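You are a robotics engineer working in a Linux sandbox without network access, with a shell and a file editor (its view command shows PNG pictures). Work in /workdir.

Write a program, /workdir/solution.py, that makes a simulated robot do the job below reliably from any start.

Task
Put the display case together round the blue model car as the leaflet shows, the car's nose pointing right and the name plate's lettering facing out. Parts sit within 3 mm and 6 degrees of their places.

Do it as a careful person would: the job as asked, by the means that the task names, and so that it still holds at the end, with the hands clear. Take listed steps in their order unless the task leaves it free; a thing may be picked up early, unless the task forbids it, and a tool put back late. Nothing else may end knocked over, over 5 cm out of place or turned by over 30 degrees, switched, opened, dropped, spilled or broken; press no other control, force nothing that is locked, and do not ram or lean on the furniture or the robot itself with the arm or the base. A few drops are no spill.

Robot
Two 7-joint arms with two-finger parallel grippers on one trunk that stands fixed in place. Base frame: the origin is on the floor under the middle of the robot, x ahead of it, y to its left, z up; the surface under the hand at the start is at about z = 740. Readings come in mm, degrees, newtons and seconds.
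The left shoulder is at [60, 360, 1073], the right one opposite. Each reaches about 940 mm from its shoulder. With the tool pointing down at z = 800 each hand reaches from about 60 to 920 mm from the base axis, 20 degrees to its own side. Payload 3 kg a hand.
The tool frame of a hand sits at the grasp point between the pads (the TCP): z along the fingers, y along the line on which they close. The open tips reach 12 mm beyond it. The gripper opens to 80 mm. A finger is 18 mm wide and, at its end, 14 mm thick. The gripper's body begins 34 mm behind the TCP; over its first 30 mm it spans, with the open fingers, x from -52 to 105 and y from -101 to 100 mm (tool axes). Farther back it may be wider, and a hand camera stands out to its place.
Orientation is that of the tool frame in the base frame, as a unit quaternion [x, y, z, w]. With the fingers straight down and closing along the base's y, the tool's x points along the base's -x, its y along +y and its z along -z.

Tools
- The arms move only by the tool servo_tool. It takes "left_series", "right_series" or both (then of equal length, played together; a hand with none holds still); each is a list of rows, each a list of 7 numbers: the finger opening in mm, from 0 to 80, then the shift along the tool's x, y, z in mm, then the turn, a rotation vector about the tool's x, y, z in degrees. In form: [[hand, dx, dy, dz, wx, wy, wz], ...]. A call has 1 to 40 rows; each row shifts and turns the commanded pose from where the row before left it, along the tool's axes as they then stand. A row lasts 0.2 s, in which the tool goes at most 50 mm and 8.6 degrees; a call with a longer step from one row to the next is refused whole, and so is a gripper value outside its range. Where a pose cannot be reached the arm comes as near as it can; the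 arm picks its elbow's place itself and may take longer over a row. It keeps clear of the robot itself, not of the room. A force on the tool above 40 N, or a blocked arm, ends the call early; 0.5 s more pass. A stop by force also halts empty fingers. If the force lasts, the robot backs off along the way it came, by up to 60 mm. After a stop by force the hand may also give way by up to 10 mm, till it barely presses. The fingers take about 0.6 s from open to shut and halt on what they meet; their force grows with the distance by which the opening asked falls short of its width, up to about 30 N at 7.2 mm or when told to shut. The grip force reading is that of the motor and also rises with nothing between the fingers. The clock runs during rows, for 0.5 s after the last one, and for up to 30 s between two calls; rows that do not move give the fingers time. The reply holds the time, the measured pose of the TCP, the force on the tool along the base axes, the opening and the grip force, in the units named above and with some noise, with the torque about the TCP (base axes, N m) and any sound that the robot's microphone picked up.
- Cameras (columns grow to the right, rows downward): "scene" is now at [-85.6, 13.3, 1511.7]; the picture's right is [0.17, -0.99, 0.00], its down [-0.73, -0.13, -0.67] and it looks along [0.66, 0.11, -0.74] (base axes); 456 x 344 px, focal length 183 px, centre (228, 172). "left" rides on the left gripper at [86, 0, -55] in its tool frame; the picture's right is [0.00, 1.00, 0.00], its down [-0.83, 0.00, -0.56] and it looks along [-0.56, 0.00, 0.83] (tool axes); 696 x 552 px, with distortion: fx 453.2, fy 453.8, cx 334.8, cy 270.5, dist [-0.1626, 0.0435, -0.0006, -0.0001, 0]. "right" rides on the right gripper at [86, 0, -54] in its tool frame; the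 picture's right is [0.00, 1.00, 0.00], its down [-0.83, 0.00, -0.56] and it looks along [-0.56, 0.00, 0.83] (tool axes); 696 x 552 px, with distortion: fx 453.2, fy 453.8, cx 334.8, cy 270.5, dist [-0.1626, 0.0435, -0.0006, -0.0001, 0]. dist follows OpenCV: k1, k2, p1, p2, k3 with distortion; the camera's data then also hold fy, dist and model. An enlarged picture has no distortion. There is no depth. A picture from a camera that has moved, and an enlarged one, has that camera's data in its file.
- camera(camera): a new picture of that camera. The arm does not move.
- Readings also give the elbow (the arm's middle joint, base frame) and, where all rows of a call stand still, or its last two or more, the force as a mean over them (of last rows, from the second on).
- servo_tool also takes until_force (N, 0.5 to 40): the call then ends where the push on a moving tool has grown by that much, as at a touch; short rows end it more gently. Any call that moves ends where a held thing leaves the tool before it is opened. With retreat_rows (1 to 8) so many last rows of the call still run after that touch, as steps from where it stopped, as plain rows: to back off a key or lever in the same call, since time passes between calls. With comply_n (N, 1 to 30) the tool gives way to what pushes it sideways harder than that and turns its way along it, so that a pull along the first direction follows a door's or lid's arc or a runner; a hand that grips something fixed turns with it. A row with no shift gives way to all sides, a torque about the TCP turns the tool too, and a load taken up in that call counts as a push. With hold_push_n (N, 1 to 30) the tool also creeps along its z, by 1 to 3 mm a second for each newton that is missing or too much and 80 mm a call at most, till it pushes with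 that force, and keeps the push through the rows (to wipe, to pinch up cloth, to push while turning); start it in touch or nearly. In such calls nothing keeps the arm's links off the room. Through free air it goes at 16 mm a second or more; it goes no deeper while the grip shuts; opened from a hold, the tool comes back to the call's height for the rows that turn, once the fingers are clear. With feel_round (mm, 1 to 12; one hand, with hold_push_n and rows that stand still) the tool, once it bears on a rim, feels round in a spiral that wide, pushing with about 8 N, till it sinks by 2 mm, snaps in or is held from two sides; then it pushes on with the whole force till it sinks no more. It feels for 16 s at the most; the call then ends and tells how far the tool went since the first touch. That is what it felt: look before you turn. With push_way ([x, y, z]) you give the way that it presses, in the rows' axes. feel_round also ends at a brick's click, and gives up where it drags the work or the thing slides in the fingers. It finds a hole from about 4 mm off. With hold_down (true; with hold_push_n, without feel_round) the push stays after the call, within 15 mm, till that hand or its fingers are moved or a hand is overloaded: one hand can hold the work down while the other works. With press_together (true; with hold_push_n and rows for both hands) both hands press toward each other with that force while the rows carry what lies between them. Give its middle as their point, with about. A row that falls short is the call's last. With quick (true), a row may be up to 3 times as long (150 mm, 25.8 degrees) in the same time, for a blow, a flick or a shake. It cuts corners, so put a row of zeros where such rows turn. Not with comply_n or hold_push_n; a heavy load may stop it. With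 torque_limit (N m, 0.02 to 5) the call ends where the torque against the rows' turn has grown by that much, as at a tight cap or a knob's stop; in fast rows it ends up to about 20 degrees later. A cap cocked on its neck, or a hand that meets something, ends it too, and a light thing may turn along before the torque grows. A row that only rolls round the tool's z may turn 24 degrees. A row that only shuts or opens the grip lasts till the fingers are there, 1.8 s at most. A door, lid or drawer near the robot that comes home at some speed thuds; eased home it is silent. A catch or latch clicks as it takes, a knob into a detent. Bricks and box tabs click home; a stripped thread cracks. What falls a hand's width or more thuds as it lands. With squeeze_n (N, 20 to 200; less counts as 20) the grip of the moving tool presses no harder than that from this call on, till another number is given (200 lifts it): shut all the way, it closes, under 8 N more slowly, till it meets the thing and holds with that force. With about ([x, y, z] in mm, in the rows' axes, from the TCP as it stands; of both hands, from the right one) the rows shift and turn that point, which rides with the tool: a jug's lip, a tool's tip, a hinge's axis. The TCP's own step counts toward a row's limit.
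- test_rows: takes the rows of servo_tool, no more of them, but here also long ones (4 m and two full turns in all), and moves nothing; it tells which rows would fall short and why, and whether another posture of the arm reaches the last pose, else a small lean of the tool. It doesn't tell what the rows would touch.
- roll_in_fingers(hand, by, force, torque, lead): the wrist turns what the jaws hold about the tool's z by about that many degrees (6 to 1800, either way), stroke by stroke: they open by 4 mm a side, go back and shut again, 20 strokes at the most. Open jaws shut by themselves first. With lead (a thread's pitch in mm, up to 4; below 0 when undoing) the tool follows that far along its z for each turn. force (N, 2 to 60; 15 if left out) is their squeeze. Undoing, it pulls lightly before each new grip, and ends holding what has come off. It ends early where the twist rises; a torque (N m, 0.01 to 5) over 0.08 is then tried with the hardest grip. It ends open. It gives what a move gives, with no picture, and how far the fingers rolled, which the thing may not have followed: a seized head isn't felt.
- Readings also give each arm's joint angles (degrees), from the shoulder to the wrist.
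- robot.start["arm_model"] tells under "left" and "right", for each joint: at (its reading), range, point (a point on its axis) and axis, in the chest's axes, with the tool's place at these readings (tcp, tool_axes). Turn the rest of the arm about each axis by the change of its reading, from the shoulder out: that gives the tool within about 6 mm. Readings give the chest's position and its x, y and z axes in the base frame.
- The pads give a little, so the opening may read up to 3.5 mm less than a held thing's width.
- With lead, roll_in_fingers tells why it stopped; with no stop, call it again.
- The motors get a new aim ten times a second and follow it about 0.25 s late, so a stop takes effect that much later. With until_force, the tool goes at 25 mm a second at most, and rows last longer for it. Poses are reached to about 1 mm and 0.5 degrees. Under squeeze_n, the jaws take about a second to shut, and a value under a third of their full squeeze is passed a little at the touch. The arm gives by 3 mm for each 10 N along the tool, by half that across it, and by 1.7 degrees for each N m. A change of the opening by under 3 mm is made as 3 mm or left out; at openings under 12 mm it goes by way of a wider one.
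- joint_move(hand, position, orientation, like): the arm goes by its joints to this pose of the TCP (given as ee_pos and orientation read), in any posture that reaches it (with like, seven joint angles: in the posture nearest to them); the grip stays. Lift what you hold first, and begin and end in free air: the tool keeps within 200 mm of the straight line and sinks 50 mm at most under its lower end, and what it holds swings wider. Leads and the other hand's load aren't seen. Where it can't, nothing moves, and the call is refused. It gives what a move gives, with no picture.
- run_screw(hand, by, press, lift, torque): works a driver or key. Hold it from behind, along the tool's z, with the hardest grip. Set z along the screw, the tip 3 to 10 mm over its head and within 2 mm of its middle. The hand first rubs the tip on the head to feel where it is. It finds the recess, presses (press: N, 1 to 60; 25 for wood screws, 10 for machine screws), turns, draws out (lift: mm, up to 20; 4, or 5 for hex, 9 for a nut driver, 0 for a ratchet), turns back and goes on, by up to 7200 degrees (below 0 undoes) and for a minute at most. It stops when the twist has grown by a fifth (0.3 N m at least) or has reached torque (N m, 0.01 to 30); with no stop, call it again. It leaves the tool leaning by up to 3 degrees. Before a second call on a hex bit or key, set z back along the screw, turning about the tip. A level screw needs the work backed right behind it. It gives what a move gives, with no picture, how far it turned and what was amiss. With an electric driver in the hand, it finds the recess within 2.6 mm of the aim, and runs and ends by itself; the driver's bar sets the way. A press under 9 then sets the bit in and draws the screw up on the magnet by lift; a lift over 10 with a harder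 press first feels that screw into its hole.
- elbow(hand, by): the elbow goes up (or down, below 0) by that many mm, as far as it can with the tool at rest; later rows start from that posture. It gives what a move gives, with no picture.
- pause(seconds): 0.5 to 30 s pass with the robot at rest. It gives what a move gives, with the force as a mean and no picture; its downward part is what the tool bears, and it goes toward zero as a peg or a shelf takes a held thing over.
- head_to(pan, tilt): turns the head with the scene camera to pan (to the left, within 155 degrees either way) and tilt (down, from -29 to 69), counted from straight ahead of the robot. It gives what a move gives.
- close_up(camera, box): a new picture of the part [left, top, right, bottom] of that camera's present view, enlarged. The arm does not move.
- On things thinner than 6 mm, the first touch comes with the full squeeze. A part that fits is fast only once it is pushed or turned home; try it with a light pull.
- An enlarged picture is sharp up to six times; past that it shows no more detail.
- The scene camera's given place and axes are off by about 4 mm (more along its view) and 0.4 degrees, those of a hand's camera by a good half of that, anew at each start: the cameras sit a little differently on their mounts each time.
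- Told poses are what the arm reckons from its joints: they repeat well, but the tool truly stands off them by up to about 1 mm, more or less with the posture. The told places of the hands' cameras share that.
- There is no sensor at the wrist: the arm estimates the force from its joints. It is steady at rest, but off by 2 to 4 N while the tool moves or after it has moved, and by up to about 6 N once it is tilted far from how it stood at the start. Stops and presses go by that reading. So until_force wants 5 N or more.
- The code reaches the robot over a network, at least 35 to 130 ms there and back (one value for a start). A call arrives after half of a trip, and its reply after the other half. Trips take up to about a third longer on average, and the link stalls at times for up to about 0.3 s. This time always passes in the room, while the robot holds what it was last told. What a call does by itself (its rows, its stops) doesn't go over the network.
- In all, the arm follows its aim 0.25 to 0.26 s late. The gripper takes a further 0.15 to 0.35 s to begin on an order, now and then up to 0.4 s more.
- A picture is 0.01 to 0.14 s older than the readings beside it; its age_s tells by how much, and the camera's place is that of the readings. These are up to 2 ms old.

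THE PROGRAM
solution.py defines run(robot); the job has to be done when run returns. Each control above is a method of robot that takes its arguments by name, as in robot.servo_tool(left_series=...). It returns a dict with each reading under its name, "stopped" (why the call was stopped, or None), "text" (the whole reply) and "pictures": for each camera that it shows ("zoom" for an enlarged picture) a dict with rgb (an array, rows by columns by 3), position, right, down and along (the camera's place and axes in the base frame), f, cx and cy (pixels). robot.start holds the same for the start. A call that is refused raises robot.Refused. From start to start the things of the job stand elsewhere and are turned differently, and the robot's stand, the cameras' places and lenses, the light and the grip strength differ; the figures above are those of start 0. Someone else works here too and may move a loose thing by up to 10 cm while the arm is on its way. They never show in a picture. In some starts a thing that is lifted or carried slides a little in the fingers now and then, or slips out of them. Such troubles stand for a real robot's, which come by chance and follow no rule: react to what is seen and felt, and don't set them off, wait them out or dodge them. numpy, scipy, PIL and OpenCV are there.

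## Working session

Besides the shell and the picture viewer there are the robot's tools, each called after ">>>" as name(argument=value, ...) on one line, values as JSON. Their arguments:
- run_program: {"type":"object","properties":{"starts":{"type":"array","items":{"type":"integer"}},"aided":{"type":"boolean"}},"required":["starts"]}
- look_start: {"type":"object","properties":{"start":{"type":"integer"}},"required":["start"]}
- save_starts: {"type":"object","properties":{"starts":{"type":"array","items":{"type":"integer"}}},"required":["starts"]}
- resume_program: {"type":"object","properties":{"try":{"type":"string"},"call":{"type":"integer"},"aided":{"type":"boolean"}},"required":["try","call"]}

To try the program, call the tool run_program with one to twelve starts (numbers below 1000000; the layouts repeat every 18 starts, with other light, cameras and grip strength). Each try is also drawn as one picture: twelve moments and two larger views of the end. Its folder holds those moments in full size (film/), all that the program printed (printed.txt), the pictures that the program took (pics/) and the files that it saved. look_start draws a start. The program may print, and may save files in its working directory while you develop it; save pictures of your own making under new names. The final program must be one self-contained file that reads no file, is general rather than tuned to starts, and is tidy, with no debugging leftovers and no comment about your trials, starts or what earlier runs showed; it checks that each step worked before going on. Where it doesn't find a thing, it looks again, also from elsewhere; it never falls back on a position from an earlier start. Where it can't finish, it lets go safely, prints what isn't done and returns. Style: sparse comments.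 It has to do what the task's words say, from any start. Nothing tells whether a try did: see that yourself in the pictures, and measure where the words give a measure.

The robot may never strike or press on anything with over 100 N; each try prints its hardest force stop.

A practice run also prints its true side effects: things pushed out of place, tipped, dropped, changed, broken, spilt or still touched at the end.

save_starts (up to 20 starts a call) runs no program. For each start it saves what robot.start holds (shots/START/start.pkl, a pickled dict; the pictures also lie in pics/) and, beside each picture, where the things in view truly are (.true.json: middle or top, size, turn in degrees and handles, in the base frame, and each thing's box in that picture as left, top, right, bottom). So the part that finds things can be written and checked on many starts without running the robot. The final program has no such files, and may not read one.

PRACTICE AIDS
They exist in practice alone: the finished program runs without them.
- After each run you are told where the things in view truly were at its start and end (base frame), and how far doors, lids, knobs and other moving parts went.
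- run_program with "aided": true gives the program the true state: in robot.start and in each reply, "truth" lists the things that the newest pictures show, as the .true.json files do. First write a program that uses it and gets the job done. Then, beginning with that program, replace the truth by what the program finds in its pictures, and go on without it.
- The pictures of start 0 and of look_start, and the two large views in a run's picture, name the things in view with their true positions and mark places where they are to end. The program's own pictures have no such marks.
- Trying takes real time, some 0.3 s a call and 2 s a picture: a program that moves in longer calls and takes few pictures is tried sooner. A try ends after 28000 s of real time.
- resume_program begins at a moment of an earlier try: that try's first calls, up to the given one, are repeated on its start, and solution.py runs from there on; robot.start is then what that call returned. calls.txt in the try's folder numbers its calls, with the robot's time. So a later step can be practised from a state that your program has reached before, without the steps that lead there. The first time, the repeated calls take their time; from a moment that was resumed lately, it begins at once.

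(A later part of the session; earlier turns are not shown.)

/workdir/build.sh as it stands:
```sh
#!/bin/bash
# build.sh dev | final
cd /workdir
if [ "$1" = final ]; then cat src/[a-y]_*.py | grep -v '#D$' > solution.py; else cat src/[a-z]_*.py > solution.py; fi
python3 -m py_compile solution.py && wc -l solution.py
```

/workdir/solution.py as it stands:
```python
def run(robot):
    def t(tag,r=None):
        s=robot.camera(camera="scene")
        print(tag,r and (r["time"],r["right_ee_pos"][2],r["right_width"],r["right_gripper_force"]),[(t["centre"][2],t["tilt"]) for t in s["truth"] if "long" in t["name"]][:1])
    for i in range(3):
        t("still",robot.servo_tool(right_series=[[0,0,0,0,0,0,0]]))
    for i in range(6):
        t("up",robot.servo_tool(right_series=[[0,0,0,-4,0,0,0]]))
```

```bash
cd /workdir && ./build.sh dev && wc -l src/*.py solution.py && cat ev.py
```

```text
1484 solution.py
   249 src/a_core.py
   212 src/b_shapes.py
   152 src/c_vision.py
   166 src/d_search.py
   197 src/e_cell.py
   121 src/f_find.py
   325 src/g_build.py
    62 src/z_dev.py
  1484 solution.py
  2968 total
import sys,glob,re,pickle,numpy as np
# ev.py run : short digest of each start's log
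for d in sorted(glob.glob(f'/workdir/runs/{sys.argv[1]}_*'),key=lambda s:int(s.split('start')[1])):
    L=open(d+'/log.txt').read().split('\n'); print('==',d.split('/')[-1],[l for l in L if 'END' in l])
    for l in L:
        nums=[float(x) for x in re.findall(r'-?\d+\.\d*',l)]
        w=l.split()
        if len(w)<3: continue
        k=w[2]; bad=k in('PRINT',) or (k=='!!' and 'joint_move' not in l) or not w[1].startswith('#') or 'SLID' in l
        if k=='down': bad=abs(nums[0])>2.5 or max(map(abs,nums[1:3]))>1.5
        if k=='grip': bad=max(map(abs,nums[1:4]))>1.5
        if k=='check': bad=nums[0]<.55 or 1.6<nums[-1]<20
        if k=='anchor': bad=int(w[4])>60 and (nums[0]<.42 or max(map(abs,nums[1:4]))>3.2)
        if k=='recognise': bad=not nums
        if bad: print('  ',l[:int(sys.argv[2]) if len(sys.argv)>2 else 150])
```

```bash
cd /workdir && cat src/a_core.py src/b_shapes.py
```

```text
"""Assembles the display case: posts, car, long panes, short panes, lid, name plate."""
import collections
import copy
import functools
import itertools

import cv2
import numpy as np
from scipy.spatial.transform import Rotation

# Poses are 4 x 4 matrices in mm. The kit frame lies in the middle of the plinth's top face,
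# x away from the name plate's side and z up.


def pose(x=0.0, y=0.0, z=0.0, yaw=0.0, pitch=0.0, roll=0.0):
    a = np.radians([yaw, pitch, roll])
    (cy, cp, cr), (sy, sp, sr) = np.cos(a), np.sin(a)
    return np.array([[cy * cp, cy * sp * sr - sy * cr, cy * sp * cr + sy * sr, x],
                     [sy * cp, sy * sp * sr + cy * cr, sy * sp * cr - cy * sr, y],
                     [-sp, cp * sr, cp * cr, z], [0, 0, 0, 1]])


def twist(v):
    """Pose from a shift and a rotation vector in degrees."""
    m = np.eye(4)
    m[:3, :3] = cv2.Rodrigues(np.radians(np.asarray(v[3:6], float)))[0]
    m[:3, 3] = v[:3]
    return m


def untwist(m):
    return np.r_[m[:3, 3], Rotation.from_matrix(m[:3, :3]).as_rotvec(degrees=True)]


def inv(m):
    out = np.eye(4)
    out[:3, :3] = m[:3, :3].T
    out[:3, 3] = -m[:3, :3].T @ m[:3, 3]
    return out


def apply(m, points):
    return np.asarray(points, float) @ m[:3, :3].T + m[:3, 3]


def shifted(m, v):
    out = m.copy()
    out[:3, 3] += v
    return out


def raised(m, dz):
    return shifted(m, (0, 0, dz))


def at_height(m, z):
    return raised(m, z - m[2, 3])


def apart(a, b):
    """Distance and angle between two poses."""
    d = untwist(inv(a) @ b)
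    return np.linalg.norm(d[:3]), np.linalg.norm(d[3:])


def heading(m):
    return np.degrees(np.arctan2(m[1, 0], m[0, 0]))


def unit(v):
    v = np.asarray(v, float)
    return v / np.maximum(np.linalg.norm(v, axis=-1, keepdims=True), 1e-9)


DOWN = pose(pitch=180)


def tool(x=0.0, y=0.0, z=0.0, yaw=0.0, lean=0.0):
    """Fingers down, camera behind them; a lean points the fingers away from the camera's side."""
    return pose(x, y, z, yaw, -lean) @ DOWN


class Trouble(Exception):
    """A step did not go as planned and has to be looked at again."""


class Failure(Exception):
    """The job cannot go on."""


# ---------------------------------------------------------------- arms


class Linkage:
    """The joints of an arm, to foresee where its elbow goes."""

    def __init__(self, start, name):
        model, chest = start["arm_model"][name], np.array(start["chest position"])
        self.zero, self.axes, self.points = np.array(model["at"]), unit(model["axis"]), np.array(model["point"]) + chest
        self.middle, self.span = np.mean(model["range"], 1), np.ptp(model["range"], axis=1) / 2
        self.tool = pose(*(chest + model["tcp"]))
        self.tool[:3, :3] = np.transpose(model["tool_axes"])

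    def state(self, joints):
        """Tool pose, Jacobian and elbow."""
        m, points, axes = np.eye(4), [], []
        for point, axis, angle in zip(self.points, self.axes, joints - self.zero):
            points.append(apply(m, point)), axes.append(m[:3, :3] @ axis)
            turn = twist(np.r_[point, axis * angle])
            m = m @ shifted(turn, -turn[:3, :3] @ point)
        m = m @ self.tool
        return m, np.c_[np.radians(np.cross(axes, m[:3, 3] - points)), axes].T, points[3]

    def toward(self, joints, place):
        """The least change of the joints that takes the tool to a near place."""
        now, jacobian, _ = self.state(joints)
        miss = untwist(inv(now) @ place).reshape(2, 3) @ now[:3, :3].T
        return joints + np.linalg.lstsq(jacobian, miss.ravel(), rcond=None)[0]

    def swing(self, joints, sign):
        """Postures with the same tool pose, the elbow turned ever farther one way."""
        place, way, postures = self.state(joints)[0], sign * np.eye(7)[2], [joints]
        for _ in range(8):
            free = np.linalg.svd(self.state(postures[-1])[1])[2][-1]
            way = free * np.sign(free @ way)
            postures.append(self.toward(postures[-1] + 16 * way, place))
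        return list(itertools.takewhile(lambda q: np.all(abs(q - self.middle) < self.span - 3), postures[1:]))


class Arm:
    def __init__(self, robot, name):
        self.robot, self.name = robot, name
        self.side = 1 if name == "left" else -1
        self.links = Linkage(robot.start, name)
        self.shoulder = self.links.points[0]
        self.other = self.load = self.held = None
        self.offset = np.eye(4)
        self.read(robot.start)
        self.aim = self.pose
        self.grip = 80.0

    def read(self, reply):
        told = pose(*reply[self.name + "_ee_pos"])
        told[:3, :3] = Rotation.from_quat(reply[self.name + "_orientation"]).as_matrix()
        self.pose = self.offset @ told
        self.width, self.elbow = reply[self.name + "_width"], reply[self.name + "_elbow"]
        self.joints = np.array(reply[self.name + "_joint angles"])
        self.force = np.array(reply[self.name + "_ft_force"])
        if self.load:
            self.load.pose = self.pose @ self.held

    def call(self, control, **arguments):
        reply = getattr(self.robot, control)(**arguments)
        for arm in (self, self.other):
            if arm.name + "_ee_pos" in reply:
                arm.read(reply)
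        return reply

    def correct(self, shift):
        """Takes in that the tool is really moved by shift from where it was thought to be."""
        self.offset, self.pose, self.aim = shift @ self.offset, shift @ self.pose, shift @ self.aim

    def body(self, place=None, width=None):
        return Thing(hand_shape(round(self.width if width is None else width)), self.pose if place is None else place)

    def wrist(self, m):
        return m[:3, 3] - 207 * m[:3, 2]

    def split(self, m):
        """A tool pose as position, tilt vector and the yaw that the last joint can reach."""
        axis = np.cross((0, 0, -1), m[:3, 2])
        tilt = unit(axis) * np.degrees(np.arccos(np.clip(-m[2, 2], -1, 1)))
        yaw = heading(twist(np.r_[0, 0, 0, -tilt]) @ m @ DOWN)
        middle = self.azimuth(m) - 45 * self.side
        return np.r_[m[:3, 3], tilt, middle + (yaw - middle + 180) % 360 - 180]

    @staticmethod
    def join(v):
        return twist(v[:6]) @ tool(yaw=v[6])

    def azimuth(self, m):
        d = self.wrist(m) - self.shoulder
        return np.degrees(np.arctan2(d[1], d[0]))

    def strain(self, m):
        """Above 1 the arm is too stretched, too folded or too wound up to work well."""
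        d = self.wrist(m) - self.shoulder
        along = d @ m[:3, 2]
        reach = np.hypot(np.linalg.norm(d - along * m[:3, 2]) - 88, along)
        wind = abs(self.side * (self.split(m)[6] - self.azimuth(m)) + 45)
        return max(reach / 700, 230 / max(reach, 1), wind / 160)

    def line(self, start, end, step, turn, eased=False):
        """Poses on the way from start to end, at most step and turn apart."""
        a, b = self.split(start), self.split(end)
        if apart(start, end)[1] < 20:
            b[6] = a[6] + (b[6] - a[6] + 180) % 360 - 180
        angle = np.linalg.norm(b[3:6] - a[3:6]) + abs(b[6] - a[6])
        n = int(max(1, np.ceil(np.linalg.norm(b[:3] - a[:3]) / step), np.ceil(angle / turn)))
        pace = np.r_[0.25, 0.75, np.ones(n - 2), 0.75, 0.25] if eased and n > 1 else np.ones(n)
        return [self.join(a + (b - a) * s) for s in np.cumsum(pace) / pace.sum()]

    def way(self, targets, step, turn, eased=False):
        return [m for start, end in chain([self.aim, *targets]) for m in self.line(start, end, step, turn, eased)]

    def rows(self, targets, step, turn, eased=False):
        way = [self.aim] + self.way(targets, step, turn, eased)
        return [[float(self.grip)] + untwist(inv(a) @ b).tolist() for a, b in chain(way)]

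    def reaches(self, targets):
        try:
            reply = self.robot.test_rows(**{self.name + "_series": self.rows(targets, 400, 60)})
        except self.robot.Refused:
            return False
        return "short" not in reply["text"]

    def play(self, rows, **options):
        """Runs rows and keeps track of the commanded pose; returns why they were stopped."""
        for first in range(0, len(rows), 40):
            part = rows[first:first + 40]
            reply = self.call("servo_tool", **{self.name + "_series": part}, **options)
            if reply["stopped"]:
                self.aim = self.pose
                return reply["stopped"]
            for row in part:
                self.aim = self.aim @ twist(row[1:])
        return None

    def move(self, *targets, step=40, turn=7.5, **options):
        stopped = self.play(self.rows(targets, step, turn, step > 8), **options)
        if not stopped:
            off = untwist(inv(self.aim) @ self.pose)
            self.aim = self.aim @ twist(off * (0.35 if np.linalg.norm(off[:3]) < 3 else 1))
        return stopped

    def jaws(self, width):
        self.grip = float(np.clip(width, 0, 80))
        return self.play([[self.grip, 0, 0, 0, 0, 0, 0]] * 2)

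    def take_posture(self, joints):
        told = inv(self.offset) @ self.aim
        try:
            stopped = self.call("joint_move", hand=self.name, position=told[:3, 3].tolist(), like=joints.tolist(),
                                orientation=Rotation.from_matrix(told[:3, :3]).as_quat().tolist())["stopped"]
        except self.robot.Refused:
            stopped = True
        if stopped or abs(self.joints - joints).max() > 8:
            self.aim = self.pose
            raise Trouble(f"the {self.name} elbow did not turn")


# ---------------------------------------------------------------- shapes

SIGNS = list(itertools.product((-1, 1), repeat=2))
CORNERS = np.array(list(itertools.product((-1, 1), repeat=3)))


def box(x, y, z):
    """Middle and half sizes of a box; each side is a range or a half size about zero."""
    ends = np.array([(-v, v) if np.isscalar(v) else sorted(v) for v in (x, y, z)], float)
    return np.r_[ends.mean(1), (ends[:, 1] - ends[:, 0]) / 2]


def outline(b, inset=0.0):
    """The edges of a box or a flat rectangle, left short of the corners."""
    lines = set()
    for axis, signs in itertools.product(range(3), SIGNS):
        if b[3 + axis] > inset:
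            start = np.insert(np.delete(b[3:], axis) * signs, axis, 0) + b[:3]
            run = np.eye(3)[axis] * (b[3 + axis] - inset)
            lines.add((tuple(start - run), tuple(start + run)))
    return sorted(lines)


def chain(points):
    return list(zip(points[:-1], points[1:]))


def mirrored(points):
    return chain(np.array(points)) + chain(np.array(points) * (1, -1, 1))


def arc(radius, place, span=180):
    a = np.radians(np.linspace(-span, span, 21))
    return chain(apply(place, radius * np.c_[np.cos(a), np.sin(a), 0 * a]))


def dots(lines, step):
    """Points on the lines, each with its line's direction."""
    out = []
    for a, b in np.array(lines, float):
        n = max(1, round(np.linalg.norm(b - a) / step))
        out += [np.r_[a + (b - a) * (i + 0.5) / n, unit(b - a)] for i in range(n)]
    return np.array(out)


def grid(x, y, z):
    return np.array(list(itertools.product(x, y, z)), float)


class Shape:
    """boxes bound the shape and core hides its own edges; an opaque one hides all behind its boxes.

    turns leave it looking the same, and rough is how far its edges may be off.
    """

    def __init__(self, boxes, edges=(), core=None, paint=None, rests=(), turns=(np.eye(4),), grips=(), opaque=False,
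                 rough=0.15):
        self.boxes = np.array(boxes)
        self.core = self.boxes if core is None else np.array(core).reshape(-1, 6)
        self.cover = self.boxes if opaque else self.core
        self.edges = np.vstack(edges) if len(edges) else None
        self.paint, self.rests, self.turns, self.rough = paint, rests, turns, rough
        self.grips = sorted(grips, key=lambda grip: grip.cost)
        self.corners = (self.boxes[:, None, :3] + self.boxes[:, None, 3:] * CORNERS).reshape(-1, 3)
        self.radius = np.linalg.norm(self.corners, axis=1).max()


class Thing:
    def __init__(self, shape, place):
        self.shape, self.pose, self.original = shape, place, self

    def at(self, place):
        moved = copy.copy(self)
        moved.pose = place
        return moved

    def points(self, most=60):
        return apply(self.pose, self.shape.edges[::1 + len(self.shape.edges) // most, :3])

    def heights(self):
        z = apply(self.pose, self.shape.corners)[:, 2]
        return z.min(), z.max()

    def gap(self, other):
        """Clearance between two things, negative where they overlap."""
        m = inv(other.pose) @ self.pose
        far = np.linalg.norm(m[:3, 3]) - self.shape.radius - other.shape.radius
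        if far > 30:
            return far
        turned = m[:3, :3].T
        axes = np.vstack([np.eye(3), turned, (turned @ SKEW).reshape(9, 3)])
        axes = unit(axes[np.linalg.norm(axes, axis=1) > 1e-3]).T
        a, b = self.shape.boxes, other.shape.boxes
        between = (apply(m, a[:, :3]) @ axes)[:, None] - b[:, :3] @ axes
        return (abs(between) - (a[:, 3:] @ abs(turned @ axes))[:, None] - b[:, 3:] @ abs(axes)).max(2).min()

    def pierced(self, starts, rays, boxes):
        """Where along each ray it first meets one of the boxes."""
        m = inv(self.pose)
        rays = (rays @ m[:3, :3].T)[..., None, :] + 1e-9
        middle = (boxes[:, :3] - apply(m, starts)[..., None, :]) / rays
        half = np.maximum(boxes[:, 3:] - 0.25, 0.01) / abs(rays)
        enter, leave = (middle - half).max(-1), (middle + half).min(-1)
        return np.where((enter < leave) & (enter > 0), enter, np.inf).min(-1, initial=np.inf)


SKEW = np.cross(np.eye(3)[:, None], np.eye(3))
Grip = collections.namedtuple("Grip", "pose width opening cost")


@functools.lru_cache(None)
def hand_shape(width):
    w = width / 2
    boxes = [box(20, 101, (-110, -34)), box((-52, -20), 16, (-84, -44)), box((75, 110), 14, (-81, -46)),
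             box((20, 80), 14, (-98, -62)), box(46, 46, (-270, -110))]
    for s in (-1, 1):
        boxes += [box(9, (s * w, s * (w + 14)), (-5, 12)), box(10, (s * (w + 2), s * (w + 20)), (-14, -5)),
                  box(11, (s * (w + 4), s * (w + 27)), (-34, -14))]
    return Shape(boxes)


def post_shape():
    long_edges = [((i * x, j * y, -41), (i * x, j * y, 41)) for i, j in SIGNS for x, y in ((7, 7), (7, 2), (2, 7))]
    ends = [line for z in (-43.3, 43.3) for line in outline(box(3, 3, (z, z)), 0.6)]
    tips = [line for z in (-43.3, 43.3) for i, j in SIGNS
            for line in outline(box((3.2 * i, 5.9 * i), (3.2 * j, 5.9 * j), (z, z)), 0.6)]
    grips = [Grip(tool(-back * np.sign(lean), 0, 27, 0, lean), 14, 26, abs(lean) / 30 + back / 10)
             for lean in (0, 8, -8, 15, -15, 22, -22, 30, -30, 45, -45, 60, -60, 75, -75, 90, -90)
             for back in ((0,) if abs(lean) < 40 else (0, 6.5, 9.5))]
    return Shape([box(7, 7, 43.5)], [dots(long_edges, 6), dots(ends, 1.2), dots(tips, 0.8)],
                 [box((2 * i, 7 * i), (2 * j, 7 * j), 41.5) for i, j in SIGNS] + [box(3, 3, 43.3)],
                 {"grey": grid((-4, 4), (-4, 4), (-36, -18, 0, 18, 36))}, [pose(pitch=90), pose()],
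                 [pose(yaw=yaw, roll=roll) for roll in (0, 180) for yaw in (0, 90, 180, 270)], grips, True)


def pane_shape(half):
    strips = [box(half - 1.8, 1.7, (z, z)) for z in (-33.6, 33.8)]
    long_edges = [((-b[3], y, b[2]), (b[3], y, b[2])) for b in strips for y in (-1.7, 1.7)]
    tips = [((i * b[3], -0.9, b[2]), (i * b[3], 0.9, b[2])) for b in strips for i in (-1, 1)]
    places = (0, -24, 24) if half < 60 else (0, -30, 30, -65, 65)
    grips = [Grip(tool(x, 0, 22, 0, lean), 3, 14, abs(lean) / 30 + abs(x) / 25)
             for x in places for lean in (0, 8, -8, 15, -15, 22, -22, 35, -35)]
    grips += [Grip(pose(pitch=90) @ tool(0, 0, half - 8, 0, lean), 3, 16, 4) for lean in (0, 30, -30)]
    grips += [Grip(pose(roll=90) @ tool(x, 0, 11.5), 68, 80, 4 + abs(x) / 25) for x in (0, -32, 32)]
    return Shape([box(half, 1.5, 34)], [dots(long_edges, half / 14), dots(tips, 0.4)],
                 [box(half - 1.8, 1.9, (32.4 * s, 33.4 * s)) for s in (-1, 1)],
                 {"cyan": grid(np.linspace(6 - half, half - 6, 10), (0,), (-33.7, 33.7))}, [pose(roll=90), pose()],
                 [pose(), pose(yaw=180), pose(roll=180), pose(pitch=180)], grips)


def car_shape():
    lines = (mirrored([(13.5, 0, 22.8), (13.4, 23, 21.8), (33.3, 28.1, 10.9), (33.3, 0, 11.7)])
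             + mirrored([(-21, 0, 24), (-21, 22.6, 23), (-34.8, 23.1, 19.2), (-34.7, 0, 20.3)])
             + mirrored([(13.1, 35.1, 9), (-20.6, 36.6, 11.8), (-20.8, 26.5, 22.5), (13.1, 25.8, 21.8)])
             + mirrored([(93.8, 0, -5.5), (93.6, 22.1, -6.7), (81.5, 32.2, 0.5), (54, 36.1, 9.1), (33.6, 36.2, 9.2)])
             + mirrored([(-94.1, 0, 11.6), (-94.1, 32.3, 9.4), (-80.7, 37.4, 12.5), (-35.6, 38.5, 13.5)]))
    grips = [Grip(tool(2, 0, 12, yaw, lean), 77, 80, abs(lean) / 15 + (yaw == 0))
             for yaw in (180, 0) for lean in (0, 8, -8, 15, -15)]
    grips += [Grip(pose(-4, 0, 2, roll=roll) @ tool(0, 0, 14, yaw), 44, 70, 5) for roll in (90, -90) for yaw in (0, 180)]
    return Shape([box(94, 41, (-24, 13)), box((-75, 33), 35, (13, 17)), box((-40, 25), 28, (17, 24))],
                 [dots(lines, 3.5), dots(arc(11, pose(49.2, 0, 9, pitch=9), 140), 2)],
                 [box((-85, 30), 32, (-18, 7)), box((30, 80), 28, (-18, -2)), box((-20, 12), 22, (7, 20))],
                 {"blue": np.vstack([grid((-85, -60, 60, 75), (-24, 24), (3,)), grid((-10, 5), (-14, 14), (23,))])},
                 [pose(), pose(roll=90), pose(roll=-90)], grips=grips, opaque=True, rough=0.4)


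def lid_shape():
    rim = [box(121.3, (61.5 * s, 65.3 * s), (-16.5, -5.5)) for s in (-1, 1)]
    rim += [box((117.5 * s, 121.3 * s), 65.3, (-16.5, -5.5)) for s in (-1, 1)]
    lines = [line for a, b, z in ((121.3, 65.3, -5.5), (117.5, 61.5, -5.5), (121.3, 65.3, -16.5), (117.5, 61.5, -14))
             for line in outline(box(a, b, (z, z)), 3)]
    grips = [Grip(tool(0, 0, 9.5, yaw, lean), 23.5, 46, abs(lean) / 15 + abs(yaw - 90) / 60)
             for yaw in range(0, 180, 30) for lean in (0, 8, -8, 15, -15)]
    return Shape([box(121.5, 65.5, (-16.5, -5.5)), box(12, 12, (-5.5, 16.5))],
                 [dots(lines, 9), dots(arc(10, pose(z=16.5)) + arc(12, pose(z=14.4)), 3)], rim + [box(8, 8, (2, 14))],
                 {"gold": grid((-6, 6), (-6, 6), (12,)), "grey": dots(outline(box(119.4, 63.4, (-7, -7))), 40)[:, :3]},
                 [pose()], [pose(), pose(yaw=180)], grips)


def plate_shape():
    grips = [Grip(pose(roll=roll) @ tool(x, 0, back, yaw), 18 if roll % 180 else 12, 32, 1 + abs(x) / 20)
             for roll, back in ((0, 5), (180, 5), (90, 7.5), (-90, 7.5)) for x in (0, -22, 22) for yaw in (0, 180)]
    grips += [Grip(pose(z=up, roll=roll) @ tool(0, 0, back, yaw), 76, 80, 1.5 + (back + up) / 5)
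              for roll in np.arange(0, 360, 7.5) for back, up in ((5, 0), (10.5, 0), (7.5, 3), (10, 3)) for yaw in (90, -90)]
    return Shape([box(38, 6, 9)], [dots(outline(box(37.9, 6, 9), 1.2), 2.5)],
                 paint={"gold": grid((-32, -16, 0, 16, 32), (-3, 3), (-5, 5))},
                 rests=[pose(roll=roll) for roll in (0, 90, 180, 270)], grips=grips)


POST, CAR, LID, PLATE = post_shape(), car_shape(), lid_shape(), plate_shape()
LONG_PANE, SHORT_PANE = pane_shape(106.6), pane_shape(50.6)
RACKED = POST, LONG_PANE, SHORT_PANE
PLINTH = Shape([box(80, 126, (-22, 0))], [dots(outline(box(80, 126, 0), 3) + outline(box((-35, 55), 100, 0), 3), 4)])

TABLE, BOARD, WALL = -32.0, -22.0, -650.0
TABLE_HEIGHT, ELBOW_ROOM = 740.0, 165.0
BOARD_BOX = box((-107, 195), (-370, 350), (TABLE, BOARD))
BENCH = Shape([box((-215, 600), (WALL, 1400), (-72, TABLE)), BOARD_BOX, box(80, 126, (BOARD, 0))], core=())
HOLDERS = Shape([box((143, 173), (-80, 110), (BOARD, -4))]
                + [box((x - 11, x + 11), (y - 9, y + 9), (BOARD, -4))
                   for xs, ys in (((-37, 105), (-175, -215)), ((112, 180), (145, 185))) for x in xs for y in ys])
STUDS = Shape([box((-70, -66), (24 * s, 28 * s), (0, 8)) for s in (-1, 1)]
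              + [box((10 + 26 * i, 10 + 44 * i), (40 * j, 68 * j), (0, 5)) for i, j in SIGNS],
              [dots([((-68, y, 0.5), (-68, y, 5)) for y in (-28, -24, 24, 28)], 0.5)], ())
ROOM = Shape([box(1500, (WALL - 100, WALL), 1500), box((-100, 500), (560, 1200), (TABLE, 25))], core=())
LEAFLET = Shape([box((0, 80), 330, (0, 300))], core=())
PADS = Shape([box(54, 54, 10)], [dots([line for points in (
    [(9.3, 48.9, -3.6), (9.3, 48.9, 8.3)], [(9.3, 41.5, 9.3), (9.3, 52, 9.3)], [(8, 49, -4.6), (-9, 48.9, -4.6)],
    [(-10, 41.5, -4.6), (-10, 48, -4.6)], [(9.3, 53.75, -3.6), (9.3, 53.75, 7.8)], [(-10, 40.4, -4), (-10, 40.4, 0.4)])
    for line in mirrored(points)], 0.7)], ())
```

```bash
cd /workdir && cat src/c_vision.py src/d_search.py
```

```text
# ---------------------------------------------------------------- vision


class View:
    def __init__(self, picture, mount=np.eye(4)):
        self.rgb = cv2.GaussianBlur(np.asarray(picture["rgb"], np.float32), (0, 0), 0.6)
        u, _, vt = np.linalg.svd(np.array([picture["right"], picture["down"], picture["along"]], float).T)
        self.told = np.eye(4)
        self.told[:3, :3], self.told[:3, 3] = u @ vt, picture["position"]
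        self.pose = self.told @ mount
        self.size = np.array(self.rgb.shape[1::-1])
        self.focal = np.array([picture["f"], picture.get("fy") or picture["f"]], float)
        self.centre = np.array([picture["cx"], picture["cy"]], float) - 0.5
        self.dist = np.array(picture["dist"] if picture.get("dist") is not None else np.zeros(5), float)
        self.hands, self.blockers, self.white = [], [], np.ones(3, np.float32)

    def project(self, local):
        """Pixels of points given in the camera's frame."""
        x, y = np.moveaxis(local[..., :2] / np.maximum(local[..., 2:], 1e-3), -1, 0)
        k1, k2, p1, p2, k3 = self.dist
        r2 = np.minimum(x * x + y * y, 2.0)
        g = 1 + r2 * (k1 + r2 * (k2 + r2 * k3))
        bent = [x * g + 2 * p1 * x * y + p2 * (r2 + 2 * x * x), y * g + p1 * (r2 + 2 * y * y) + 2 * p2 * x * y]
        return np.stack(bent, -1) * self.focal + self.centre

    def pixels(self, points):
        return self.project(apply(inv(self.pose), points))

    def rays(self, pixels):
        flat = (np.asarray(pixels, float) - self.centre) / self.focal
        flat = cv2.undistortPoints(flat.reshape(-1, 1, 2), np.eye(3), self.dist).reshape(-1, 2)
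        return unit(np.c_[flat, np.ones(len(flat))]) @ self.pose[:3, :3].T

    def ground(self, pixels, z):
        rays = self.rays(pixels)
        return self.pose[:3, 3] + rays * (z - self.pose[2, 3]) / rays[:, 2:]

    def inside(self, pixels, border=4):
        return ((pixels > border) & (pixels < self.size - 1 - border)).all(-1)

    def shows(self, points, own=None):
        """Which points are in plain sight; own is the thing that they belong to, where it is now."""
        seen = self.inside(self.pixels(points))
        others = [thing for thing in self.blockers if not own or thing.original is not own.original]
        for thing in self.hands + others + [own] * bool(own):
            if thing.pose is not None:
                boxes = thing.shape.core if thing is own else thing.shape.cover
                seen &= thing.pierced(self.pose[:3, 3], points - self.pose[:3, 3], boxes) > 1
        return seen

    def sample(self, pixels, image=None):
        image = self.rgb if image is None else image
        flat = pixels.reshape(-1, pixels.shape[-2], 2).astype(np.float32)
        values = cv2.remap(image, flat, None, cv2.INTER_LINEAR, borderMode=cv2.BORDER_REPLICATE)
        return values.reshape(pixels.shape[:-1] + image.shape[2:])

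    def crossings(self, pixels, normals, reach, most=5):
        """Offsets and weights of the clearest edges that cross each normal within reach."""
        steps = np.arange(-reach - 2, reach + 2.1, 0.5)
        sideways = normals[:, ::-1] * (1, -1)
        strip = np.array([self.sample((pixels + k * sideways)[:, None] + steps[:, None] * normals[:, None])
                          for k in (-2, -1, 0, 1, 2)])
        line = strip.mean(0)
        slope = np.linalg.norm(line[:, 2:] - line[:, :-2], axis=2)
        skew = np.linalg.norm(strip[3:].sum(0) - strip[:2].sum(0), axis=2)[:, 1:-1] / 6
        level = np.linalg.norm(line[:, 1:-1], axis=2) + 40
        a, b, c = slope[:, :-2], slope[:, 1:-1], slope[:, 2:]
        contrast = (np.maximum(slope - 2 * skew, 0) / level)[:, 1:-1]
        weight = np.where((b > a) & (b >= c), contrast ** 2 / (contrast ** 2 + 0.03 ** 2), 0)
        offset = steps[2:-2] + 0.25 * np.clip((a - c) / np.minimum(a - 2 * b + c, -1e-6), -1, 1)
        best = np.argsort(-weight, 1)[:, :most]
        return np.take_along_axis(offset, best, 1), np.take_along_axis(weight, best, 1)


class Fit:
    """Moves model edges onto picture edges.

    sights are (view, thing) pairs. vary(x) gives for each the pose of the thing in the camera's
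    frame; x starts from zero and is expected within about sigma.
    """

    def __init__(self, sights, vary, sigma, starts=40):
        self.sights, self.vary, self.sigma = sights, vary, np.asarray(sigma, float)
        self.u = np.zeros(len(self.sigma))
        self.match, self.least, self.count, self.spread, self.matches = 0.0, 0.0, 0, self.sigma, np.zeros(len(sights))
        for n in (starts, 1, 1):
            self.step(n)
        self.x = self.u * self.sigma

    def step(self, starts):
        nudges = np.vstack([np.zeros(len(self.u)), np.eye(len(self.u)) * 0.01])
        poses = [self.vary((self.u + d) * self.sigma) for d in nudges]
        slopes, offsets, weights, owners = [], [], [], []
        for i, (view, thing) in enumerate(self.sights):
            placed = thing.at(view.pose @ poses[0][i])
            edges = thing.shape.edges
            edges = edges[view.shows(apply(placed.pose, edges[:, :3]), placed)]
            if len(edges) < 3:
                continue
            uv = np.array([view.project(apply(p[i], edges[:, :3])) for p in poses])
            normals = unit(view.project(apply(poses[0][i], edges[:, :3] + edges[:, 3:])) - uv[0])[:, ::-1] * (1, -1)
            slope = ((uv[1:] - uv[0]) * normals).sum(2).T / 0.01
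            blur = np.hypot(1, thing.shape.rough * view.focal[0] / apply(poses[0][i], edges[:, :3])[:, 2:])
            reach = np.clip(2.5 * np.median(np.linalg.norm(slope, axis=1)), 5, 40) if starts > 1 else 3 * np.median(blur) + 1
            offset, weight = view.crossings(uv[0], normals, round(reach), 8 if starts > 1 else 3)
            slopes.append(slope / blur), offsets.append(offset / blur), weights.append(weight)
            owners += [i] * len(slope)
        if not slopes:
            return
        slope, offset, weight = map(np.vstack, (slopes, offsets, weights))
        rng = np.random.default_rng(0)
        d = np.vstack([np.zeros(len(self.u)), 1.2 * rng.standard_normal((40 * starts - 40, len(self.u)))])
        coarse = np.clip(0.25 * np.median(np.linalg.norm(slope, axis=1)), 1.5, 4) if starts > 1 else 1.0
        if starts > 1:
            some = rng.permutation(len(slope))[:120]
            miss = offset[some] - (d @ slope[some].T)[..., None]
            score = (weight[some] / (1 + (miss / coarse) ** 2)).max(2).mean(1) - 0.004 * (d ** 2).sum(1)
            d = d[np.r_[0, np.argsort(-score)[:starts]]]
        for width in np.geomspace(coarse, 0.8, 10 if starts > 1 else 5):
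            miss = offset - (d @ slope.T)[..., None]
            near = weight * np.exp(-0.5 * (miss / width) ** 2)
            share = near / (near.sum(2, keepdims=True) + 0.2) / (2 * width) ** 2
            normal = (share.sum(2)[:, None] * slope.T) @ slope + np.eye(len(self.u))
            pull = (share * miss).sum(2) @ slope - self.u - d
            d = d + np.linalg.solve(normal, pull[..., None])[..., 0]
        match = near.max(2).mean(1)
        best = np.argmax(match - 0.004 * ((self.u + d) ** 2).sum(1))
        self.u, self.match, self.count = self.u + d[best], match[best], len(slope)
        counts = np.bincount(owners, minlength=len(self.sights))
        self.matches = np.bincount(owners, near[best].max(1), len(self.sights)) / np.maximum(counts, 1)
        self.least = self.matches[counts > 12].min(initial=self.match)
        self.spread = np.sqrt(np.diag(np.linalg.inv(normal[best]))) * self.sigma


def locate(thing, views, sigma, pivot=None, starts=20, slack=1.2):
    """The thing's pose refined in the views.

    sigma holds shifts and turns in the pivot's frame; earlier views may be off from the last by slack.
    """
    pivot = thing.pose if pivot is None else pivot
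    rest = inv(pivot) @ thing.pose
    before = [inv(view.pose) @ pivot for view in views]

    def vary(x):
        place = twist(x) @ rest
        return [shifted(m @ place, off) for m, off in zip(before, np.r_[x[6:], 0, 0, 0].reshape(-1, 3))]

    fit = Fit([(view, thing) for view in views], vary, np.r_[sigma, [slack] * (3 * len(views) - 3)], starts)
    fit.pose = pivot @ twist(fit.x) @ rest
    return fit


# ---------------------------------------------------------------- search


def find_board(view):
    """Kit frame and score from the green board with the plinth on it, seen from afar."""
    red, green, blue = np.moveaxis(view.rgb + 10, 2, 0)
    tint = np.clip((np.log(green / np.sqrt(red * blue)) - 0.15) / 0.15, -1, 1) * (green > red)
    tint = np.where(green > red, tint, -1).astype(np.float32)
    cells = grid(np.arange(0, 1300, 5), np.arange(-1000, 1000, 5), (0,)).reshape(260, 400, 3)
    x, y = np.meshgrid(np.arange(-260, 261, 5), np.arange(-430, 431, 5), indexing="ij")
    best = (-1.0, None)
    maps = []
    for z in (BOARD, 0):
        pixels = view.pixels(cells + (0, 0, TABLE_HEIGHT - TABLE + z))
        maps.append((view.sample(pixels, tint) * view.inside(pixels)).astype(np.float32))
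    for yaw in range(-30, 31, 2):
        local = apply(pose(yaw=-yaw), np.stack([x, y, 0 * x], -1))
        out = (abs(local - BOARD_BOX[:3]) - BOARD_BOX[3:])[..., :2].max(-1)
        off = (abs(local[..., :2]) - (80, 126)).max(-1)
        board = 1.0 * ((out < 0) & (off > 25)) - 2.0 * ((out > 0) & (out < 30))
        plinth = -3.0 * (off < 0)
        score = sum(cv2.matchTemplate(m, t.astype(np.float32), cv2.TM_CCORR) for m, t in zip(maps, (board, plinth)))
        i, j = np.unravel_index(score.argmax(), score.shape)
        value = score[i, j] / (abs(board).sum() + abs(plinth).sum())
        if value > best[0]:
            best = (value, pose(5.0 * i + 260, 5.0 * j - 570, TABLE_HEIGHT - TABLE, yaw))
    return best


def tints(view):
    """How much each pixel looks like each paint."""
    rgb = np.log(view.rgb / view.white + 8)
    red, blue = rgb[..., 0] - rgb[..., 1], rgb[..., 2] - rgb[..., 1]
    around = cv2.medianBlur(np.clip(rgb[..., 2] * 45, 0, 255).astype(np.uint8), 21) / 45

    def ramp(value, start, end):
        return np.clip((value - start) / (end - start), 0, 1).astype(np.float32)

    return {"blue": ramp(blue - red / 2, 0.3, 0.5),
            "gold": ramp(blue, -0.5, -0.75) * ramp(red, -0.35, -0.25),
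            "cyan": ramp(rgb[..., 2] - around, 0.05, 0.2) * ramp(blue, -0.14, -0.06) * ramp(red, 0.06, 0),
            "grey": ramp(red, -0.28, -0.18) * ramp(red - blue, 0.28, 0.18) * ramp(blue, 0.25, 0.15)}


class Search:
    """Finds a thing of unknown pose by its edges and paint in one view."""

    def __init__(self, view, shape):
        self.view, self.shape, self.rng = view, shape, np.random.default_rng(0)
        image = np.log(view.rgb + 30)
        dx, dy = (cv2.Sobel(image, cv2.CV_32F, *d, ksize=3) for d in ((1, 0), (0, 1)))
        self.edges = cv2.Canny(*((1000 * d).astype(np.int16) for d in (dx, dy)), 130, 300, L2gradient=True) > 0
        twice = [cv2.GaussianBlur(v.sum(2), (0, 0), 1.2) for v in (2 * dx * dy, dx * dx - dy * dy)]
        self.angle = np.arctan2(*twice) / 2 + np.pi / 2
        self.distance = np.array([cv2.distanceTransform(
            (~self.edges | (abs(np.sin(self.angle - k * np.pi / 12)) > 0.24)).astype(np.uint8), cv2.DIST_L2, 3)
            for k in range(12)])
        self.tints = tints(view)
        w, h = view.size
        rays = view.rays(grid(np.arange(4, w + 4, 8), np.arange(4, h + 4, 8), (0,))[:, :2])
        hidden = np.zeros(len(rays), bool)
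        for thing in view.hands:
            hidden |= np.isfinite(thing.pierced(view.pose[:3, 3], rays, thing.shape.core))
        self.open = ~hidden.reshape(-1, len(range(4, h + 4, 8))).T.repeat(8, 0).repeat(8, 1)[:h, :w]

    def lookup(self, poses, points):
        pixels = self.view.project(points @ poses[:, :3, :3].transpose(0, 2, 1) + poses[:, None, :3, 3])
        u, v = np.moveaxis(np.clip(pixels + 0.5, 0, self.view.size - 1).astype(int), -1, 0)
        return pixels, v, u, self.view.inside(pixels) & self.open[v, u]

    def painted(self, poses):
        """Share of the paint that shows where the poses want it."""
        shares = []
        for name, points in self.shape.paint.items():
            _, v, u, seen = self.lookup(inv(self.view.pose) @ poses, points)
            shares.append((self.tints[name][v, u] * seen).sum(1) / np.maximum(seen.sum(1), len(points) / 2))
        return np.mean(shares, 0)

    def score(self, poses, edges, blur):
        local = inv(self.view.pose) @ poses
        pixels, v, u, seen = self.lookup(local, edges[:, :3])
        run = self.lookup(local, edges[:, :3] + edges[:, 3:])[0] - pixels
        way = np.round(np.arctan2(run[..., 1], run[..., 0]) * 12 / np.pi).astype(int) % 12
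        near = 1 / (1 + (self.distance[way, v, u] / blur) ** 2)
        return np.where(seen, near, 0.25).mean(1) + 0.5 * self.painted(poses)

    def seeds(self, rest, edges, floor, count):
        """Poses that lay a level edge of the resting shape along an edge in the picture."""
        name = list(self.shape.paint)[-1]
        v, u = np.nonzero(self.edges & self.open & (cv2.blur(self.tints[name], (7, 7)) > 0.12))
        level = edges[abs(edges[:, 3:] @ rest[2, :3]) < 0.3]
        if len(u) < 10:
            return np.zeros((0, 4, 4))
        i = self.rng.integers(len(u), size=count)
        pixels, angle = np.c_[u[i], v[i]], self.angle[v[i], u[i]]
        picked = level[self.rng.integers(len(level), size=count)]
        point, way = picked[:, :3] @ rest[:3, :3].T, picked[:, 3:] @ rest[:3, :3].T
        height = point[:, 2:] - apply(rest, self.shape.corners)[:, 2].min()
        z = floor(self.view.ground(pixels, floor(self.view.pose[None, :3, 3]) + height))[:, None] + height
        at = self.view.ground(pixels, z)
        run = self.view.ground(pixels + np.c_[np.cos(angle), np.sin(angle)], z) - at
        yaw = np.arctan2(run[:, 1], run[:, 0]) - np.arctan2(way[:, 1], way[:, 0]) + np.pi * (np.arange(count) % 2)
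        turn = Rotation.from_rotvec(np.outer(yaw, (0, 0, 1))).as_matrix()
        poses = np.tile(np.eye(4), (count, 1, 1))
        poses[:, :3, :3], poses[:, :3, 3] = turn @ rest[:3, :3], at - (turn @ point[..., None])[..., 0]
        return poses

    def shaken(self, poses, size):
        out, n = poses.copy(), len(poses)
        size = size * self.rng.random((n, 1))
        turn = self.rng.standard_normal((n, 3)) * size * 1.5 / self.shape.radius
        out[:, :3, :3] = Rotation.from_rotvec(turn).as_matrix() @ poses[:, :3, :3]
        out[:, :3, 3] += size * (self.rng.standard_normal((n, 3)) * (1, 1, 0)
                                 + self.rng.standard_normal((n, 1)) * unit(poses[:, :3, 3] - self.view.pose[:3, 3]))
        return out

    def candidates(self, floor, count=12000):
        found = []
        for rest in self.shape.rests:
            points = apply(rest, self.shape.edges[:, :3])
            edges = self.shape.edges[Thing(self.shape, rest).pierced(
                points + (0, 0, 300), np.tile((0.0, 0.0, -300.0), (len(points), 1)), self.shape.core) > 1]
            edges = edges[self.rng.permutation(len(edges))[:70]]
            poses = self.seeds(rest, edges, floor, count)
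            if not len(poses):
                continue
            poses = poses[np.argsort(-self.score(poses, edges[:35], 5))[:150]]
            for keep, size, blur in zip((150, 100, 60, 40, 30, 20, 20, 20), np.geomspace(10, 2, 8), np.geomspace(5, 2, 8)):
                tries = self.shaken(poses.repeat(1200 // len(poses), 0), size).reshape(len(poses), -1, 4, 4)
                tries[:, 0] = poses
                scores = self.score(tries.reshape(-1, 4, 4), edges, blur).reshape(len(poses), -1)
                order = np.argsort(-scores.max(1))[:keep]
                poses, best = tries[order, scores.argmax(1)[order]], scores.max(1)[order]
            found += zip(best, poses)
        distinct = []
        for _, place in sorted(found, key=lambda pair: -pair[0]):
            if all(np.any(np.array(apart(place @ turn, other)) > (10, 15)) for other in distinct for turn in self.shape.turns):
                distinct.append(place)
        return distinct[:6]


def plate_evidence(views, place):
    """Above zero where the views bear out lettering on the plate's front and holes in its foot."""
    def brightness(view, normal, points):
        points, normal = apply(place, points), place[:3, :3] @ normal
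        if unit(view.pose[:3, 3] - points.mean(0)) @ normal > 0.35 and view.shows(points, own).mean() > 0.9:
            return np.log(view.sample(view.pixels(points)[None])[0, :, :2].mean(1) + 15)

    own = Thing(PLATE, place)
    own.original = next((thing for thing in views[0].blockers if thing.shape is PLATE), own)
    total = 0.0
    for side in (-1, 1):
        letters, holes = [], []
        for view in views:
            face = brightness(view, (0, side, 0), grid(np.arange(-22, 22), (6.1 * side,), (-2, 0, 2)))
            if face is not None:
                letters.append(abs(np.diff(face.reshape(-1, 3).mean(1))).mean())
            face = brightness(view, (0, 0, side), grid(np.r_[-33:-18, 19:34], (-1, 0, 1), (9.1 * side,)))
            if face is not None:
                ends = face.reshape(2, 15, 3).mean(2)
                holes.append((ends[:, [0, 1, -2, -1]].mean(1) - ends[:, 4:11].min(1)).min())
        for values, limit in ((letters, 0.07), (holes, 0.18)):
            total -= side * np.clip(max(values) / limit - 1, -1, 1) if values else 0
    return total
```

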